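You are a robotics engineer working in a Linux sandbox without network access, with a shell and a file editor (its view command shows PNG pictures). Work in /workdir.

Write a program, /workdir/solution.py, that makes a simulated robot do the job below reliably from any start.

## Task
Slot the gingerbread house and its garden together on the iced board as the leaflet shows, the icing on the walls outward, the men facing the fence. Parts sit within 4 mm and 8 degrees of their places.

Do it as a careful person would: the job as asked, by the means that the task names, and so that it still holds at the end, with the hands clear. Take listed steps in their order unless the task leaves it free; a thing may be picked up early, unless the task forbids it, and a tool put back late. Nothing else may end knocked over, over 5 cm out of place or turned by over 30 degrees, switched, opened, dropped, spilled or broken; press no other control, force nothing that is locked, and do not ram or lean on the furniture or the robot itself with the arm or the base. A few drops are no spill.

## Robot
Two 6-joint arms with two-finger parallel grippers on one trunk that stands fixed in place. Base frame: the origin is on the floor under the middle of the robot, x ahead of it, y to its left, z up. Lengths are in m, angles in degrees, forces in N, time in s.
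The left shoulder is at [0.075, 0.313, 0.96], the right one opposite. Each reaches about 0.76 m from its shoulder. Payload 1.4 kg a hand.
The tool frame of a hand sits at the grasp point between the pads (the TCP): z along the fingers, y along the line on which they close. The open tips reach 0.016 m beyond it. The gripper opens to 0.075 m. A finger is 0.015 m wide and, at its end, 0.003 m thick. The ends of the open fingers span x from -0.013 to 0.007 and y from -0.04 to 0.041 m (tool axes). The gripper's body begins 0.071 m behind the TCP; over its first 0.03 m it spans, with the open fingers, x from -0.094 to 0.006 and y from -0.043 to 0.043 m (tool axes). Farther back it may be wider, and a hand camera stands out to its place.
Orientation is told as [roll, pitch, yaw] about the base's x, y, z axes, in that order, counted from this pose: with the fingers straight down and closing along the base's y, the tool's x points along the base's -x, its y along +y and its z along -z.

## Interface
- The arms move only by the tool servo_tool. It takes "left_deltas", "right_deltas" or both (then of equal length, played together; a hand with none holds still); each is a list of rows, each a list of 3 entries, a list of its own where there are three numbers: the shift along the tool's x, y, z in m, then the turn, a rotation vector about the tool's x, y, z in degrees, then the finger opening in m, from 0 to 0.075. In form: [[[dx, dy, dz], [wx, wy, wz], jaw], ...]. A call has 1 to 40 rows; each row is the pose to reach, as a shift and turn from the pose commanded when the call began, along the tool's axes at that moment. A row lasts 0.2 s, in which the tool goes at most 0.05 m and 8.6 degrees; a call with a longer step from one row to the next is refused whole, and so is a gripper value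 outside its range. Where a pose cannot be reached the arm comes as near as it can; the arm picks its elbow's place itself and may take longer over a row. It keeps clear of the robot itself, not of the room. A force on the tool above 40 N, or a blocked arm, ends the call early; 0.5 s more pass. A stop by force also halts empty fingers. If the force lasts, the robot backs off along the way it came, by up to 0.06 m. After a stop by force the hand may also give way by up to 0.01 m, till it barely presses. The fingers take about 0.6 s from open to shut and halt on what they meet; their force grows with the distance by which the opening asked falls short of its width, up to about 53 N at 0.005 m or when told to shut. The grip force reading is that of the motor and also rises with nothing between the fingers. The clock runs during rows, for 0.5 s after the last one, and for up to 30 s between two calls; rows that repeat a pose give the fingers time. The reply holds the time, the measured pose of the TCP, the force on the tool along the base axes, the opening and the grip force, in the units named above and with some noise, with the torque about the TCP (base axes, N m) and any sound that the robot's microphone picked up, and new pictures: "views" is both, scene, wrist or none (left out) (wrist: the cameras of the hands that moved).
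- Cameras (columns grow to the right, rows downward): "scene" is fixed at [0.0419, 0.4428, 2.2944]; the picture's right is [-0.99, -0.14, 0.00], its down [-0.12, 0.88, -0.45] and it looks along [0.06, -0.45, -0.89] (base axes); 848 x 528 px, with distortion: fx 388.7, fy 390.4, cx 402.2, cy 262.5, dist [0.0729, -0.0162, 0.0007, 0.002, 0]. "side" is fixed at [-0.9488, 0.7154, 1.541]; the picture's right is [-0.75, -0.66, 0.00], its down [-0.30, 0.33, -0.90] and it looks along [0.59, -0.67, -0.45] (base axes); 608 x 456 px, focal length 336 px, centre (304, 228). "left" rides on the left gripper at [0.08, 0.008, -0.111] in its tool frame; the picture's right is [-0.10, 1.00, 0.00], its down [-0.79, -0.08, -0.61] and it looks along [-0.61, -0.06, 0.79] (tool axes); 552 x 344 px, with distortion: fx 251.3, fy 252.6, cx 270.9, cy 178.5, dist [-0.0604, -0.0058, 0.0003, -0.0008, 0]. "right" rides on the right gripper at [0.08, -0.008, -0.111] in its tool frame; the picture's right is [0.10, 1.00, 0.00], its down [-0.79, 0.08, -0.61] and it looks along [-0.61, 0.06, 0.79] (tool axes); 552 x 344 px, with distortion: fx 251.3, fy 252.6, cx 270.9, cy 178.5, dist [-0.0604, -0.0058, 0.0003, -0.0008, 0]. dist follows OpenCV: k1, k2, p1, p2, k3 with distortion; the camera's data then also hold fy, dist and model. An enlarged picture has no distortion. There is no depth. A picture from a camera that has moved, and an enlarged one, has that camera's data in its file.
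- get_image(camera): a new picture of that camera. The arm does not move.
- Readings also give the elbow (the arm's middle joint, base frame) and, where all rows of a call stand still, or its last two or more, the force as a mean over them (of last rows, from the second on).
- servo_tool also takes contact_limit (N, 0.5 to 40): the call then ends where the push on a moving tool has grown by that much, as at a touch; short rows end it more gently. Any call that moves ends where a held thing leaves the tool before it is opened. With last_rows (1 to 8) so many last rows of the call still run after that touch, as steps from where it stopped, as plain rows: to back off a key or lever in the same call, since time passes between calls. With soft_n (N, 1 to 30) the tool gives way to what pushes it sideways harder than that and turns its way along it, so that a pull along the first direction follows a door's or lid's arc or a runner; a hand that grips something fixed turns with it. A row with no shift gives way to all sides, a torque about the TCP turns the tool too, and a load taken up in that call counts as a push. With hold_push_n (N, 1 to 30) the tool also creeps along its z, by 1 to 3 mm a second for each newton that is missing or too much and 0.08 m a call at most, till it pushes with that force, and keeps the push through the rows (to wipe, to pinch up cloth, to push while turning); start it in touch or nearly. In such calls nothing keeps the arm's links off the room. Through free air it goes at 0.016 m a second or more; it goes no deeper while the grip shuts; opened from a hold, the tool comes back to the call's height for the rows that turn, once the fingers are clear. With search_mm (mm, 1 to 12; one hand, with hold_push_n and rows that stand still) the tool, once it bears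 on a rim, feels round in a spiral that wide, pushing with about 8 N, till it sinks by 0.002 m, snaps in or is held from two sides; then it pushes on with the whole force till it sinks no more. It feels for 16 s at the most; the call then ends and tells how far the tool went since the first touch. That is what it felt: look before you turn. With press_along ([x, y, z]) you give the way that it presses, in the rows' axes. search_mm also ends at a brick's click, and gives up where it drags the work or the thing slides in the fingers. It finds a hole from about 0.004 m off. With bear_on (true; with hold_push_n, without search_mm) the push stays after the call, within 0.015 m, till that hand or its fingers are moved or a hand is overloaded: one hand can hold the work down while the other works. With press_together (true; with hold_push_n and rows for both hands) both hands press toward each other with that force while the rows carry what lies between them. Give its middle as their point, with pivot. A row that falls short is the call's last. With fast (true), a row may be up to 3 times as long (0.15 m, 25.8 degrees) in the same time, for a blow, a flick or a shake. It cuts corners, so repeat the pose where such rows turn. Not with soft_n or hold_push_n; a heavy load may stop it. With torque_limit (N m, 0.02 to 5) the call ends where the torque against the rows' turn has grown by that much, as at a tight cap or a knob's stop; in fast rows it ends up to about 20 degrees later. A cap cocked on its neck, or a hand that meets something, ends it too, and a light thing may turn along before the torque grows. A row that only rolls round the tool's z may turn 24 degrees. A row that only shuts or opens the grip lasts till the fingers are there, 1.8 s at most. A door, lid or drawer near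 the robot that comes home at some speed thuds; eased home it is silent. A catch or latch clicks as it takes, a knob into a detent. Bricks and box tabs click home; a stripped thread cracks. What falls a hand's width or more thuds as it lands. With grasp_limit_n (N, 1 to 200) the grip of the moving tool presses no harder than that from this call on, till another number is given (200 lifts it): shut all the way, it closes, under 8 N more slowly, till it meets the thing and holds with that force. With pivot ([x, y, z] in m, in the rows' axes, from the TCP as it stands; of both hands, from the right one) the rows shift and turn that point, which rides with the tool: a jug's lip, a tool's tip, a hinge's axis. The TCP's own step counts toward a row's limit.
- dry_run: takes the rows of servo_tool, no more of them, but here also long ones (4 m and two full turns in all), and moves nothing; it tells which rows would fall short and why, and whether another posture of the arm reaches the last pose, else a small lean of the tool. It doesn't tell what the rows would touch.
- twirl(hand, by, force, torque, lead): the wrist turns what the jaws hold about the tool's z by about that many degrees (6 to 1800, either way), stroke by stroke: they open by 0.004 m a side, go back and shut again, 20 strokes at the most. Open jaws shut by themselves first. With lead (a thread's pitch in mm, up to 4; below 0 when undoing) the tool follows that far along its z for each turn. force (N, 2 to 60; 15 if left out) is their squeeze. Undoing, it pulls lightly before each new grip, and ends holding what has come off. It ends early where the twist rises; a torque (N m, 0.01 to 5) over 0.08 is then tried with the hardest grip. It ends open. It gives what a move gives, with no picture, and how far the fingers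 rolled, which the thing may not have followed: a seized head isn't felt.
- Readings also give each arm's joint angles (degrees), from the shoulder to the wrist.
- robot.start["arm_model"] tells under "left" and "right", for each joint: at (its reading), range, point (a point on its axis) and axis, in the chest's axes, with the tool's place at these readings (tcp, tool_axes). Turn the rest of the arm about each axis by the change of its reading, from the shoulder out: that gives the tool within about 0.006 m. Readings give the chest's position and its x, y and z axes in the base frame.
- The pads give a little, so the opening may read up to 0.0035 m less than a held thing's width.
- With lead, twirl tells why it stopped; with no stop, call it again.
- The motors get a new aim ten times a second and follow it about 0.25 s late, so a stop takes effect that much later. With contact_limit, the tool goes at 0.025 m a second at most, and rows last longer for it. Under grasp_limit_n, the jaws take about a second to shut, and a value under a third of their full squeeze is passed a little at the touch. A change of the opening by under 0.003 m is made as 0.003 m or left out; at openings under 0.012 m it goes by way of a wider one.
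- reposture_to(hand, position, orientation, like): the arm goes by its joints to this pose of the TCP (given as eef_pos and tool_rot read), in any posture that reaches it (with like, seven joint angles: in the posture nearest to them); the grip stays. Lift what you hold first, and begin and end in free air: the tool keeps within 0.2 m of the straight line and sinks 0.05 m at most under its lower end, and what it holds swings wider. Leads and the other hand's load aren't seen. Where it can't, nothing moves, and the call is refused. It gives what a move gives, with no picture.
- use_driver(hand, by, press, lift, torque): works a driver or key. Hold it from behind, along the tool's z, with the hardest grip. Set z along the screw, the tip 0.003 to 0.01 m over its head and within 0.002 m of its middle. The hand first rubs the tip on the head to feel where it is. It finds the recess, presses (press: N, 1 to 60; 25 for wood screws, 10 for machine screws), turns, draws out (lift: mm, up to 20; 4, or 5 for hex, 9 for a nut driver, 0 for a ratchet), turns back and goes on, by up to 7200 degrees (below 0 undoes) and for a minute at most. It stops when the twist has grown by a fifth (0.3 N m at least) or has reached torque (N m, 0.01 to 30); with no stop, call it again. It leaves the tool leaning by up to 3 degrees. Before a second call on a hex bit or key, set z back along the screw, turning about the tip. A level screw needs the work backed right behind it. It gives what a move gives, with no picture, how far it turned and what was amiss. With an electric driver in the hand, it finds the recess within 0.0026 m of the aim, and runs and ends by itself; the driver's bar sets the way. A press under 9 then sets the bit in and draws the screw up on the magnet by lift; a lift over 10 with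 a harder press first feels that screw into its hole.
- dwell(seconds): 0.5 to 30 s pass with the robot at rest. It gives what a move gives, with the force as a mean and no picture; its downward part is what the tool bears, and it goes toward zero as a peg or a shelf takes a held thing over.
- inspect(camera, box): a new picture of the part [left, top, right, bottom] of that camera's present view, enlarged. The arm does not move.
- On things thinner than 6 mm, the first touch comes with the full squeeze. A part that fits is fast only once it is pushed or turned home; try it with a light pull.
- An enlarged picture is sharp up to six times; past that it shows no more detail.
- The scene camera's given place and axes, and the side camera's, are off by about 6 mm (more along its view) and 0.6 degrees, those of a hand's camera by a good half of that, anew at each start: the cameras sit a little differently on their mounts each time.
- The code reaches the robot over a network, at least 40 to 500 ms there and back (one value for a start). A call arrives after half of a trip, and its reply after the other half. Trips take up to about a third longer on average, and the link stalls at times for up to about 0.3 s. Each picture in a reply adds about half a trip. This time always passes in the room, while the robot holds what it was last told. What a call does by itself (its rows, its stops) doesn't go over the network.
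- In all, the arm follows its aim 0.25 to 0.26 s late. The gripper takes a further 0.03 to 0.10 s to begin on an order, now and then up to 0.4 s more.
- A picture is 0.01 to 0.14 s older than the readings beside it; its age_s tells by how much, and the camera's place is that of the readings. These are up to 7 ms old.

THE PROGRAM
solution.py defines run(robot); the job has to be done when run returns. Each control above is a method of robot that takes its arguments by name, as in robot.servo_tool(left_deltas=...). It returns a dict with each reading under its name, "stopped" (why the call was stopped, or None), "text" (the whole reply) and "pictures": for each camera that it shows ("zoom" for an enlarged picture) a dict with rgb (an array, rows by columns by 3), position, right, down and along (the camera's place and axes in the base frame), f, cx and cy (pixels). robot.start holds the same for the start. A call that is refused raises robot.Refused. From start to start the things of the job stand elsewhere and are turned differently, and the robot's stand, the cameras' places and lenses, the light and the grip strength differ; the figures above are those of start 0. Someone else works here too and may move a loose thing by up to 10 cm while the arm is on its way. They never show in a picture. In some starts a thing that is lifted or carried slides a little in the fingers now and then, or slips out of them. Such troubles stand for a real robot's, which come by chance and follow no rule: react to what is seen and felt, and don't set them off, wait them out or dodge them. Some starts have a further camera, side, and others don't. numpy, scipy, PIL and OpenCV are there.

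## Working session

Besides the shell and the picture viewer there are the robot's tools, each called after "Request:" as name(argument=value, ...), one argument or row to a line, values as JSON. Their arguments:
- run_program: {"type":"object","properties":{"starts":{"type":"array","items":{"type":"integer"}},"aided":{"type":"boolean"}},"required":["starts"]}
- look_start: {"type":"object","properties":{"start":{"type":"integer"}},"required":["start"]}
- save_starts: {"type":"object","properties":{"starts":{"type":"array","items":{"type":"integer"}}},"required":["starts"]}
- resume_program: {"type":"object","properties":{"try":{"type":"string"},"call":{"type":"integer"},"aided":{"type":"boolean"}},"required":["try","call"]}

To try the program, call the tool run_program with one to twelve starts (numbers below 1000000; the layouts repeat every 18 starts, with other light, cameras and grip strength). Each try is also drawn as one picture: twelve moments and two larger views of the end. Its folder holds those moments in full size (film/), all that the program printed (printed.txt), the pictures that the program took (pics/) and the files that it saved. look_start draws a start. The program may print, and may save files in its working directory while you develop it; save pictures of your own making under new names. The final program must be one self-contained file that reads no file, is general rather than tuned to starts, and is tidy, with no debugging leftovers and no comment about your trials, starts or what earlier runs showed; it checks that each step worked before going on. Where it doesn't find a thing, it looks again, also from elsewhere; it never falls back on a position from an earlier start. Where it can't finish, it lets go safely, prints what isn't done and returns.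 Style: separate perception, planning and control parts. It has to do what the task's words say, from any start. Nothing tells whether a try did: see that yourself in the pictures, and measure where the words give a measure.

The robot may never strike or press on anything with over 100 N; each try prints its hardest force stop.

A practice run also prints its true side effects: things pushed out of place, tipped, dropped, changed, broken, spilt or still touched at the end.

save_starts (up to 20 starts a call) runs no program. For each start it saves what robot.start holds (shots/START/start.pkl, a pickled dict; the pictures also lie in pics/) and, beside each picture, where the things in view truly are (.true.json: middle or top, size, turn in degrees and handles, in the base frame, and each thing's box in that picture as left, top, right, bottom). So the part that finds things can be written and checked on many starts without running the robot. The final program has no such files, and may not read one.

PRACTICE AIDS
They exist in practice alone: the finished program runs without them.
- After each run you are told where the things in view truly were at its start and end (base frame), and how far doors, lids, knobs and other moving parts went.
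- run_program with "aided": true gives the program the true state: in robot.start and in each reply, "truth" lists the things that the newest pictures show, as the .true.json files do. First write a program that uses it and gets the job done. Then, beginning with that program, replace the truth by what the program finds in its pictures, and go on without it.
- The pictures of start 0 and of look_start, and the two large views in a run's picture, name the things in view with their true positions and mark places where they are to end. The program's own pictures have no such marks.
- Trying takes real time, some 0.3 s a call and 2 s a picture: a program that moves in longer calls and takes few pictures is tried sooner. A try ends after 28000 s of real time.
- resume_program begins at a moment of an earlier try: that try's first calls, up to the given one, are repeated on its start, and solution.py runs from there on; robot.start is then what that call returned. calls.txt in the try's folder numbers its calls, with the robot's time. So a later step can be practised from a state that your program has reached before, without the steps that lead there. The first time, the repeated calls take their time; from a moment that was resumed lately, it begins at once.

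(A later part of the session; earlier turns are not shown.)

```bash
cd /workdir && wc -l src/*.py && cat src/a_geometry.py src/b_kit.py
```

```text
   213 src/a_geometry.py
   298 src/b_kit.py
   139 src/b_robot.py
   358 src/c_perception.py
   318 src/d_world.py
   271 src/e_planning.py
   303 src/f_control.py
   351 src/g_job.py
  2251 total
"""Build the gingerbread house and its garden on the iced board, in the leaflet's order.

Parts of this file: geometry, the kit's shapes, perception, planning, control, and the job.
Lengths are in metres and angles in radians, except where a name or comment says mm or degrees.
"""
import collections
import functools

import cv2
import numpy as np
from scipy.spatial.distance import cdist
from scipy.spatial.transform import Rotation

# ======================================================================================
# Geometry
# ======================================================================================

MM = 1e-3
DEG = np.pi / 180
UP = np.array([0.0, 0.0, 1.0])
FINGERS_DOWN = np.diag([-1.0, 1.0, -1.0, 1.0])


class Setback(Exception):
    """A step did not work out."""


def pose(x=0.0, y=0.0, z=0.0, yaw=0.0, pitch=0.0, roll=0.0):
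    """4 x 4 pose from a place and from turns about the fixed x (roll), y (pitch) and z (yaw) axes."""
    T = np.eye(4)
    T[:3, :3] = Rotation.from_euler("xyz", [roll, pitch, yaw]).as_matrix()
    T[:3, 3] = x, y, z
    return T


def placed(x, y, z=0.0, yaw=0.0):
    """The same for a level pose in millimetres and degrees."""
    return pose(x * MM, y * MM, z * MM, yaw * DEG)


def inverse(T):
    out = np.eye(4)
    out[:3, :3] = T[:3, :3].T
    out[:3, 3] = -T[:3, :3].T @ T[:3, 3]
    return out


def apply(T, points):
    """Points moved by one pose, or by each of an array of poses."""
    if T.ndim == 2:
        return np.asarray(points) @ T[:3, :3].T + T[:3, 3]
    return points @ T[..., :3, :3].swapaxes(-1, -2) + T[..., None, :3, 3]


def from_step(step):
    """Pose from six numbers: a shift and a rotation vector."""
    T = np.eye(4)
    T[:3, :3] = Rotation.from_rotvec(step[3:]).as_matrix()
    T[:3, 3] = step[:3]
    return T


def to_step(T):
    return np.r_[T[:3, 3], Rotation.from_matrix(T[:3, :3]).as_rotvec()]


def gap(A, B):
    """The step that leads from pose A to pose B, in A's axes."""
    return to_step(inverse(A) @ B)


def shifted(T, shift):
    out = T.copy()
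    out[..., :3, 3] += shift
    return out


def yaw_of(T):
    return np.arctan2(T[1, 0], T[0, 0])


def wrap(angle):
    return (angle + np.pi) % (2 * np.pi) - np.pi


def unit(v):
    return v / np.maximum(np.linalg.norm(v, axis=-1, keepdims=True), 1e-12)


def spread(shift_mm, turn_deg):
    """Six standard deviations of a pose, each given as one number or as three."""
    return np.r_[np.ones(3) * shift_mm * MM, np.ones(3) * turn_deg * DEG]


class Prism:
    """A flat outline with holes (mm), drawn out along one axis from `low` to `high` (mm)."""

    AXES = {"z": np.eye(3), "y": np.array([[1.0, 0, 0], [0, 0, 1], [0, 1, 0]]),
            "x": np.array([[0.0, 1, 0], [0, 0, 1], [1, 0, 0]])}

    def __init__(self, outline, holes, axis, low, high, colour):
        self.rings = [self._wound(outline, 1)] + [self._wound(hole, -1) for hole in holes]
        self.axes = self.AXES[axis]
        self.low, self.high, self.colour = low * MM, high * MM, colour
        self.starts = np.vstack(self.rings)
        self.sides = np.vstack([np.roll(ring, -1, 0) - ring for ring in self.rings])
        self.box = np.array([[*self.starts.min(0), self.low], [*self.starts.max(0), self.high]])

    @staticmethod
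    def _wound(ring, sense):
        ring = np.array(ring, float) * MM
        after = np.roll(ring, -1, 0)
        area = np.sum(ring[:, 0] * after[:, 1] - ring[:, 1] * after[:, 0])
        return ring if area * sense > 0 else ring[::-1]

    def edges(self):
        """Each convex edge as (start, end, normal of one face, normal of the other, is a hole's edge)."""
        for number, ring in enumerate(self.rings):
            after = np.roll(ring, -1, 0)
            along = unit(after - ring)
            normals = np.c_[along[:, 1], -along[:, 0], np.zeros(len(ring))]
            for i in range(len(ring)):
                found = [([*ring[i], level], [*after[i], level], cap * UP, normals[i])
                         for level, cap in ((self.low, -1), (self.high, 1))]
                if np.cross(normals[i - 1], normals[i])[2] > 1e-3:
                    found.append(([*ring[i], self.low], [*ring[i], self.high], normals[i - 1], normals[i]))
                for edge in found:
                    yield (*(np.array(edge) @ self.axes), number > 0)

    def _covers(self, flat):
        """Whether points of the outline's plane lie on the material."""
        rel = flat[:, None, :] - self.starts
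        rise = self.sides[:, 1]
        spans = (rel[..., 1] < 0) != (rel[..., 1] < rise)
        left = rel[..., 0] < self.sides[:, 0] * rel[..., 1] / np.where(rise == 0, 1, rise)
        return (spans & left).sum(1) % 2 == 1

    def hides(self, eye, points):
        """Whether the prism lies between the eye and each point."""
        eye, rays = self.axes @ eye, (points - eye) @ self.axes.T
        ends = (self.box[:, None, :] - eye) / np.where(np.abs(rays) < 1e-9, 1e-9, rays)
        enter, leave = np.maximum(ends.min(0).max(1), 0), np.minimum(ends.max(0).min(1), 1)
        hidden = enter < leave
        if hidden.any():
            first = eye[:2] + rays[hidden, :2] * enter[hidden, None]
            run = rays[hidden, :2] * (leave - enter)[hidden, None]
            rel = self.starts - first[:, None, :]
            det = run[:, None, 0] * self.sides[:, 1] - run[:, None, 1] * self.sides[:, 0]
            det = np.where(np.abs(det) < 1e-15, 1e-15, det)
            on_run = (rel[..., 0] * self.sides[:, 1] - rel[..., 1] * self.sides[:, 0]) / det
            on_side = (rel[..., 0] * run[:, None, 1] - rel[..., 1] * run[:, None, 0]) / det
            crosses = ((on_run >= 0) & (on_run <= 1) & (on_side >= 0) & (on_side <= 1)).any(1)
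            hidden[hidden] = crosses | self._covers(first + run / 2)
        return hidden

    def distance(self, points):
        """How far each point is from the prism; negative inside."""
        local = points @ self.axes.T
        rel = local[:, None, :2] - self.starts
        share = np.clip((rel * self.sides).sum(2) / (self.sides ** 2).sum(1), 0, 1)
        flat = np.linalg.norm(rel - share[..., None] * self.sides, axis=2).min(1)
        flat = np.where(self._covers(local[:, :2]), -flat, flat)
        deep = np.maximum(self.low - local[:, 2], local[:, 2] - self.high)
        return np.hypot(np.maximum(flat, 0), np.maximum(deep, 0)) + np.minimum(np.maximum(flat, deep), 0)


class Shape:
    """Prisms that make one rigid thing, with points strung along its edges for matching to pictures."""

    def __init__(self, *prisms, spacing=1.0):
        self.prisms = prisms
        rows, colours = [], []
        for prism in prisms:
            for start, end, first, second, in_hole in prism.edges():
                length = np.linalg.norm(end - start)
                count = max(1, int(length / (spacing * MM)))
                for k in range(count):
                    share = (k + 0.5) / count
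                    rows.append(np.r_[start + (end - start) * share, (end - start) / length, first, second,
                                      in_hole, min(share, 1 - share) * length, length / count])
                    colours.append(prism.colour)
        rows = np.array(rows)
        self.points, self.along, self.first, self.second = (rows[:, k:k + 3] for k in (0, 3, 6, 9))
        self.in_hole, self.to_corner, self.pitch = rows[:, 12] > 0, rows[:, 13], rows[:, 14]
        self.colours = np.array(colours)
        corners = np.vstack([prism.box @ prism.axes for prism in prisms])
        self.box = np.array([corners.min(0), corners.max(0)])
        self.middle, self.sparse = self.box.mean(0), self.points[::max(1, len(self.points) // 150)]

    def distance(self, points):
        return np.min([prism.distance(points) for prism in self.prisms], axis=0)


class Body:
    """A frame that hangs on another frame (or on the robot's base), with a shape if it is a thing."""

    seat = None

    def __init__(self, name, shape=None, local=None, parent=None):
        self.name, self.shape, self.parent = name, shape, parent
        self.local = np.eye(4) if local is None else local

    @property
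    def world(self):
        return self.local if self.parent is None else self.parent.world @ self.local

    def hangs_on(self, other):
        return self is other or (self.parent is not None and self.parent.hangs_on(other))

    def hang_on(self, parent):
        """Change the parent without moving."""
        world = self.world
        self.parent, self.local = parent, world if parent is None else inverse(parent.world) @ world


# ======================================================================================
# The kit: shapes of its parts, and their places in the racks and on the board (mm)
# ======================================================================================
# A biscuit's frame: origin in the middle of its foot, x along it, z up, icing toward -y.
# The board's frame: origin in the middle of its top, x along it, the fence toward -y.
# A rack's frame: origin on its top under the gable, axes as those of the biscuits in it.

WHITE, WOOD, GINGER, RED, GREEN, CANDY, STRIPE, BLACK = range(8)
THICK = 7.0
SLOT = 8.0
SLOT_DEPTH = 12.0
ROOF_PITCH = 40 * DEG
APEX = 125.0


def mirrored(half):
    return [*half, *((-x, y) for x, y in half[::-1] if x != 0)]


def rectangle(x, y, width, depth):
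    return [(x + a * width / 2, y + b * depth / 2) for a, b in ((-1, -1), (1, -1), (1, 1), (-1, 1))]


def arc(x, y, radius, first=0, last=345, count=24):
    return [(x + radius * np.cos(a), y + radius * np.sin(a)) for a in np.linspace(first, last, count) * DEG]


def biscuit(half, holes=(), colour=GINGER):
    return Shape(Prism(mirrored(half), holes, "y", -THICK / 2, THICK / 2, colour))


def on_slope(down, out):
    """The point of a gable's outline that lies so far down from its apex and so far out from its slope."""
    cos, sin = np.cos(ROOF_PITCH), np.sin(ROOF_PITCH)
    return down * cos + out * sin, APEX - down * sin + out * cos


def gable(holes):
    peg = [on_slope(*p) for p in ((30.5, 0), (30.5, 7), (28, 10), (21, 10), (18.5, 7), (18.5, 0))]
    return biscuit([(55, 0), (56, 2), (56, 78), (44.2, 87.9), (44.2, 48), (35.8, 48), (35.8, 84), (34.5, 96),
                    *peg, (0, APEX)], holes)


def rack_shape(side, slots):
    holes = [arc(side * x, y, 6.7) if length is None else rectangle(side * x, y, length, SLOT)
             for x, y, length in slots]
    return Shape(Prism(rectangle(side * 45, -110, 240, 280), holes, "z", -17, 0, WOOD))


DOOR_GABLE = gable([mirrored([(12, 12), *arc(0, 47, 12, 0, 90, 4)[:-1], (0, 59)])])
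WINDOW_GABLE = gable([])
WALL = biscuit([(30.6, 0), (31.8, 4), (31.8, 36), (40.2, 36), (40.2, 4), (41.4, 0), (52, 0), (52, 72)])
DOOR = biscuit([(11.5, 0), (12.5, 2), *arc(0, 44.5, 12.5, 0, 90, 5)[:-1], (0, 57)], colour=RED)
SHORT_TREE = biscuit([(13, 0), (14, 2), (14, 20), (28, 20), (17.8, 42.6), (22.8, 42.6), (12, 68), (5.4, 68),
                      (4.2, 64), (4.2, 44)], colour=GREEN)
TALL_TREE = biscuit([(4.2, 32), (4.2, 4), (5.4, 0), (14, 0), (14, 8), (28, 8), (17.8, 30.6), (22.8, 30.6),
                     (12.5, 54.6), (17, 54.6), (0, 86)], colour=GREEN)
MAN = biscuit([(15, 0), (16, 2), (16, 15), (15, 16), (9.2, 42), *arc(18.5, 48.2, 6.2, -90, 90, 5), (5.5, 54.4),
               *arc(0, 66, 11.8, -50, 90, 7)[:-1], (0, 77.8)], [[(-3, 15), (3, 15), (0, 27)]])
FENCE = biscuit([(37, 0), (38, 2), (38, 36), (28.5, 46), (19, 36), (9.5, 46), (0, 36)])
POST = Shape(Prism(arc(0, 0, 6), [], "z", 0, 60, CANDY))
RIDGE_STICK = Shape(Prism(arc(0, 0, 6), [], "x", -50, 50, CANDY))
# A roof's frame: origin in the middle of its underside, x toward the eave, y along the ridge.
ROOF_HOLE, KNOB = -20.0, -5.0
ROOF = Shape(Prism(rectangle(0, 0, 86, 112), [rectangle(ROOF_HOLE, y, 14.3, 9.2) for y in (-36, 36)], "z", 0, THICK,
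                   GINGER),
             Prism(arc(KNOB, 0, 10), [], "z", THICK, 20, RED), Prism(arc(KNOB, 0, 8), [], "z", 20, 23, RED))

BOARD_SLOTS = [(0, 76, 113.4, SLOT), (0, 4, 113.4, SLOT), (19, -17, SLOT, 26.2), (-108, 35, 29.2, SLOT),
               (108, 20, 33.2, SLOT), (-70, -45, 33.2, SLOT), (-88, -90, 77.4, SLOT), (88, -90, 77.4, SLOT)]
BOARD = Shape(Prism([p for x, y, a in ((128, 98, 0), (-128, 98, 90), (-128, -98, 180), (128, -98, 270))
                     for p in arc(x, y, 12, a, a + 90, 4)],
                    [rectangle(*slot) for slot in BOARD_SLOTS] + [arc(x, -90, 6.7) for x in (-28, 28)],
                    "z", -SLOT_DEPTH, 0, WHITE))
RACK_SLOTS = [(0, 0, 114), (0, -60, 106), (115, -60, 33.2), (-15, -115, 78), (135, -115, None), (115, 0, 29.5)]
RACKS = {"left": rack_shape(1, RACK_SLOTS + [(70, -115, 26.5)]), "right": rack_shape(-1, RACK_SLOTS)}
# The room that the fingers leave to the rails of the ridge stick's cradle, on the right rack.
CRADLE = Shape(Prism(rectangle(-115, -195, 21, 56), [], "z", -17, 7, WOOD), spacing=10)


# Where the fingers can pinch a slab to slide it: x, y, the width between them, and how high their tips are.
BOARD_HANDLES = [(0, 40, 64, -9), (-40, 40, 64, -9), (40, 40, 64, -9), (-70, -67.5, 37, -9), (-70, -102, 16, -9),
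                 (70, -102, 16, -9)]
RACK_HANDLES = [(5, -115, THICK, 8), (30, -30, 52, -9), (5, -87.5, 47, -9)]


class Slab(Body):
    """The board or a rack: it lies loose on the table, its top `height` above it."""

    def __init__(self, name, shape, height, handles):
        super().__init__(name, shape)
        self.height, self.handles = height * MM, np.array(handles) * MM
        self.found, self.lay_at = False, None

    def covers(self, point):
        local = apply(inverse(self.world), point)[:2]
        return bool(((local > self.shape.box[0, :2]) & (local < self.shape.box[1, :2])).all())


class Slant:
    """A way into an opening: one corner of the foot goes first, set back from its place, and is then slid up to
    one side of the opening after another. Each slide is given by its heading, the corner's distance from the
    part's middle that way, the setback, and the angle by which the part leans that way."""

    def __init__(self, *slides):
        heading, reach, setback, lean = np.array(slides, float).reshape(-1, 4).T[..., None]
        self.ways = np.c_[np.cos(heading * DEG), np.sin(heading * DEG), 0 * heading]
        self.corner, self.setbacks = (self.ways * reach * MM).sum(0), self.ways * setback * MM
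        self.turn = (np.cross(UP, self.ways) * lean * DEG).sum(0)


def corners_first(foot):
    """The four slants of a small biscuit with a foot of this half width."""
    tip = np.arctan(1.75 / foot) / DEG + 1
    return [Slant((across, THICK / 2, 3.5, 8), (along, foot, 2.5, tip)) for across in (90, 270) for along in (0, 180)]


EDGES_FIRST = [Slant((across, THICK / 2, 3.5, 8)) for across in (90, 270)]


class Pinch:
    """A way to hold a part (mm, degrees).

    spots: where (x, z) the fingers may take it; width and squeeze: what is then between them, and with what force.
    The hand comes from above, or from the side that lies `roll` from there about the part's x. headings, tilt: its
    turns about that line, and its greatest lean. spares: by how much more the fingers open, best first. They keep
    `room` from other things; below 0 they may graze what the part lies on. slip: how the part may shift in them.
    tips: if given, their very ends take the spot, and reach so far past it; they feel `dip` farther for the floor.
    """

    def __init__(self, shape, spots, width=THICK, squeeze=18, roll=0, headings=(0, 180), tilt=55, spares=(24, 16, 9),
                 room=1, slip=((5, 0.7, 5), (1, 6, 1.5)), tips=None, dip=0):
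        self.width, self.squeeze, self.room, self.dip = width * MM, squeeze, room * MM, dip * MM
        self.openings, self.slip = np.add(width, spares) * MM, spread(*map(np.array, slip))
        self.way = pose(roll=roll * DEG)[:3, 2]
        grips, costs = [], []
        for x, z in spots:
            for heading in headings:
                for lean in range(-tilt, tilt + 1, 5):
                    spot = pose(x * MM, 0, z * MM, roll=roll * DEG)
                    grip = pose(yaw=heading * DEG) @ pose(pitch=lean * DEG) @ FINGERS_DOWN
                    if tips is not None:
                        grip, fingers = grip @ pose(z=-0.011), gripper_points(self.openings[-1])
                        grip[2, 3] -= apply(grip, fingers)[:, 2].min() + tips * MM
                        if shape.distance(apply(spot @ grip, fingers)).min() < 0:
                            continue
                    grips.append(spot @ grip)
                    costs.append(0.12 * abs(lean) + 0.08 * (abs(x) - abs(spots[0][0])))
        self.grips, self.costs = np.array(grips), np.array(costs)
        self.clear = self.way * ((shape.points @ self.way).max() - (self.grips[:, :3, 3] @ self.way).min() + 0.022)


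def by_edges(shape, spots, width, headings=(90, 270), spares=(16, 9), tips=5.5):
    """The pinches by which a part is picked up when it lies flat, on its front or on its back."""
    return [Pinch(shape, spots, width, 14, roll, headings, 30, spares, -3, ((4, 1.5, 4), (6, 8, 4)), tips, 1.5)
            for roll in (90, -90)]


class Kind:
    """How one kind of part is held and put in (mm, degrees).

    pinch: how it is held to put it in; edges: how else it can be picked up. turns, rolls: turns about its z and its
    x that leave it as it was. It comes down along its z: it is clear of everything `rise` above its place, and meets
    its opening `entry` above it, at one of the `slants`; where it sticks, it is tried at the `pecks` (x, y) beside
    that. joint: the point at which it meets the parts under it. play: the spread of its pose when it is in its
    place. leans: how far it may lean once it has tipped in its slot. presses: the forces to try if it is a tight
    fit. stances: the roll and pitch at which it may lie about, first the one at which it lies flat.
    """

    def __init__(self, shape, pinch, edges=(), slants=(Slant(),), turns=(0,), rolls=(0,), rise=22, entry=SLOT_DEPTH,
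                 pecks=((2, 0), (-2, 0)), joint=(0, 0, 34), play=((0.5, 0.5, 0.4), (2, 0.4, 0.5)), leans=(6, 12),
                 presses=(), stances=((90, 0), (0, 0), (22, 0), (45, 0), (68, 0), (108, 0))):
        self.shape, self.pinch, self.edges, self.slants = shape, pinch, edges, slants
        self.feet = [Pinch(shape, [(0, 2), (-9, 2), (9, 2)], roll=180)] if pinch.width == THICK * MM else []
        self.rise, self.entry, self.joint = rise * MM, entry * MM, np.array(joint) * MM
        self.pecks = np.array([(x, y, 0) for x, y in ((0, 0), *pecks)]) * MM
        self.play, self.leans, self.presses = spread(*map(np.array, play)), np.array(leans) * DEG, presses
        self.turns = np.array([pose(yaw=turn * DEG, roll=roll * DEG) for turn in turns for roll in rolls])
        self.one_sided = len(turns) == 1 and shape is not ROOF
        self.stances = [self._lying(*stance) for stance in stances]
        self.resting = [self._lying(roll, 0) for roll in ((90, -90, 0) if edges else (0,))]

    def _lying(self, roll, pitch):
        """The part's pose when it lies at these angles with its middle over the origin of a level frame."""
        T = pose(pitch=pitch * DEG, roll=roll * DEG)
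        return shifted(T, -np.r_[apply(T, self.shape.middle)[:2], apply(T, self.shape.points)[:, 2].min()])

    def leanings(self, count=None):
        """The poses, from its seat, in which the part may be left leaning, by the first few of its leans or by all."""
        return [pose(z=0.006, roll=side * lean) @ pose(z=-0.006) for lean in self.leans[:count] for side in (-1, 1)]

    def hangings(self):
        """The poses, from its seat, in which it may be left too high: all of it, or either end."""
        depth, size = min(self.entry, SLOT_DEPTH * MM), np.ptp(self.shape.box, axis=0)[:2]
        tip = np.eye(3)[1 - size.argmax()] * min(depth / size.max(), 8 * DEG)
        return [pose(z=depth), *(from_step(np.r_[UP * depth / 2, side * tip]) for side in (0, -1, 1))]


class Part(Body):
    """A piece of the kit. `home` is its place in its hand's rack and `goal` its place on the board, where it may
    rest on other parts. `seat` is the place in which it now sits, if any."""

    def __init__(self, name, kind, hand, home, goal, rests_on=()):
        super().__init__(name, kind.shape)
        self.kind, self.hand, self.goal, self.rests_on = kind, hand, goal, rests_on
        self.lies = self.shape in (ROOF, RIDGE_STICK)
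        self.home = placed(SIDES[hand] * home[0], *home[1:])
        self.found, self.lost_at = False, None
        self.seat = None if self.lies else self.home

    @property
    def fitted(self):
        return self.seat is not None and self.parent.shape is BOARD

    @property
    def middle(self):
        return apply(self.world, self.shape.middle)

    @property
    def done(self):
        return self.fitted and self.sits()

    def follows(self):
        """The shift by which the parts that it rests on have taken its goal along."""
        point = apply(self.goal, self.kind.joint)
        moves = [apply(each.local @ inverse(each.seat), point) - point for each in self.rests_on if each.fitted]
        return np.mean(moves or [0 * point], axis=0) * [1, 1, 0]

    def misplacement(self):
        """How far its middle is from that of its seat, and the turn between them, in the seat's axes."""
        off, middle = inverse(self.seat) @ self.local, self.shape.middle
        return apply(off, middle) - middle, to_step(off)[3:]

    def is_down(self):
        shift, turn = self.misplacement()
        return abs(shift[2]) < 0.003 and np.linalg.norm(shift[:2] * [1, 0.3]) < 0.005 and abs(turn[1]) < 8 * DEG

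    def sits(self):
        shift, turn = self.misplacement()
        upright = (abs(turn[0]) < self.kind.leans / 2).all()
        return np.linalg.norm(shift) < 0.003 and np.linalg.norm(turn) < 5 * DEG and upright


def kit_kinds():
    """Each kind of part, by its shape."""
    either_way, any_way, narrow = (0, 180), range(0, 360, 15), (4.5,)
    kinds = [
        *(Kind(shape, Pinch(shape, [(0, 113)]), by_edges(shape, [(-50.1, 66), (50.1, 66)], 11.8, spares=narrow),
               EDGES_FIRST, leans=(3.5, 7.5, 11.5)) for shape in (DOOR_GABLE, WINDOW_GABLE)),
        Kind(WALL, Pinch(WALL, [(0, 66), (-12, 66), (12, 66)]),
             by_edges(WALL, [(0, 18)], 63.6, spares=narrow) + by_edges(WALL, [(-46.1, 18), (46.1, 18)], 11.8, spares=narrow),
             [Slant((90, 0, 1, 0))], rise=94, entry=44, pecks=[(x, 0) for x in (1.8, -1.8, 3.4, -3.4)],
             play=((0.8, 0.6, 0.6), (1.2, 0.6, 0.6))),
        Kind(DOOR, Pinch(DOOR, [(0, 52), (-5, 52), (5, 52), (-9, 50), (9, 50)]), by_edges(DOOR, [(0, 36)], 25),
             corners_first(11.5), either_way),
        Kind(ROOF, Pinch(ROOF, [(KNOB, 23)], 20, 13, headings=any_way, tilt=40), rise=24, entry=10,
             pecks=[(0, y) for y in (1.5, -1.5, 0, 2.8, -2.8)], joint=(ROOF_HOLE, 0, 8),
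             play=((1.2, 2.5, 0.8), (0.7, 1.2, 0.8)), leans=(), stances=((0, 0), (22, 0), (-22, 0), (0, 22), (0, -22))),
        Kind(RIDGE_STICK, Pinch(RIDGE_STICK, [(x, 0) for x in (0, -18, 18, -37, 37, -44, 44)], 12, tilt=40, room=-2.5, tips=5),
             turns=either_way, rolls=(0, -10, 10, -20, 20), rise=20, entry=4, pecks=(), joint=(0, 0, 0),
             play=((3, 1, 1), (0, 1, 1)), leans=(), stances=((0, 0), (0, 16))),
        Kind(SHORT_TREE, Pinch(SHORT_TREE, [(0, 48)]), by_edges(SHORT_TREE, [(0, 21)], 56), corners_first(13), either_way),
        Kind(TALL_TREE, Pinch(TALL_TREE, [(0, 76)]), by_edges(TALL_TREE, [(0, 9)], 56), turns=either_way, rise=66, entry=56,
             pecks=((1.6, 1.6), (-1.6, -1.6), (1.6, -1.6), (-1.6, 1.6)), play=((0.8, 0.8, 0.5), (1.5, 1.5, 2))),
        Kind(MAN, Pinch(MAN, [(0, 68)]), by_edges(MAN, [(0, 48.2)], 49.4), corners_first(15)),
        Kind(FENCE, Pinch(FENCE, [(0, 35)]), by_edges(FENCE, [(-28.5, 23), (28.5, 23)], 46, (0, 180)), EDGES_FIRST, either_way),
        Kind(POST, Pinch(POST, [(0, 52)], 12, 24, headings=any_way, tilt=30), by_edges(POST, [(0, 14)], 12, tips=6),
             [Slant((heading, 6, 3, 14)) for heading in range(0, 360, 45)], any_way, pecks=((0, 1.5), (0, -1.5)),
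             play=((0.5, 0.5, 1), (2.5, 2.5, 0)), leans=(), presses=(5, 8, 11, 14))]
    return {kind.shape: kind for kind in kinds}


def kit_parts():
    """All parts, in the order in which the leaflet puts them together."""
    kinds, foot = kit_kinds(), -SLOT_DEPTH
    slope = placed(0, 0, APEX + foot) @ pose(pitch=ROOF_PITCH) @ placed(24.5 - ROOF_HOLE, 0)
    gables = [Part("door gable", kinds[DOOR_GABLE], "left", (0, 0, foot), placed(0, 4, foot)),
              Part("window gable", kinds[WINDOW_GABLE], "right", (0, 0, foot), placed(0, 76, foot, 180))]
    roofs = [Part("left roof", kinds[ROOF], "left", (0, -190, 0, 0), placed(0, 40, 0, 180) @ slope, gables)]
    roofs += [Part("right roof", kinds[ROOF], "right", (0, -190, 0, 0), placed(0, 40) @ slope, roofs[:1])]
    trunk = Part("short tree", kinds[SHORT_TREE], "left", (115, 0, foot), placed(-108, 35, foot))
    return [
        *gables,
        Part("left wall", kinds[WALL], "left", (0, -60, foot), placed(-40, 40, 0, -90), gables),
        Part("right wall", kinds[WALL], "right", (0, -60, foot), placed(40, 40, 0, 90), gables),
        Part("door", kinds[DOOR], "left", (70, -115, foot), placed(19, -17, foot, 90)),
        *roofs,
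        Part("ridge stick", kinds[RIDGE_STICK], "right", (115, -195, 6, 90), placed(0, 40, APEX + foot + 7, 90), roofs),
        trunk,
        Part("tall tree", kinds[TALL_TREE], "right", (115, 0, foot), placed(-108, 35, 0, 90), [trunk]),
        Part("left man", kinds[MAN], "left", (115, -60, foot), placed(-70, -45, foot)),
        Part("right man", kinds[MAN], "right", (115, -60, foot), placed(108, 20, foot)),
        Part("left fence", kinds[FENCE], "left", (-15, -115, foot), placed(-88, -90, foot)),
        Part("right fence", kinds[FENCE], "right", (-15, -115, foot), placed(88, -90, foot)),
        Part("left post", kinds[POST], "left", (135, -115, foot), placed(-28, -90, foot)),
        Part("right post", kinds[POST], "right", (135, -115, foot), placed(28, -90, foot))]
```

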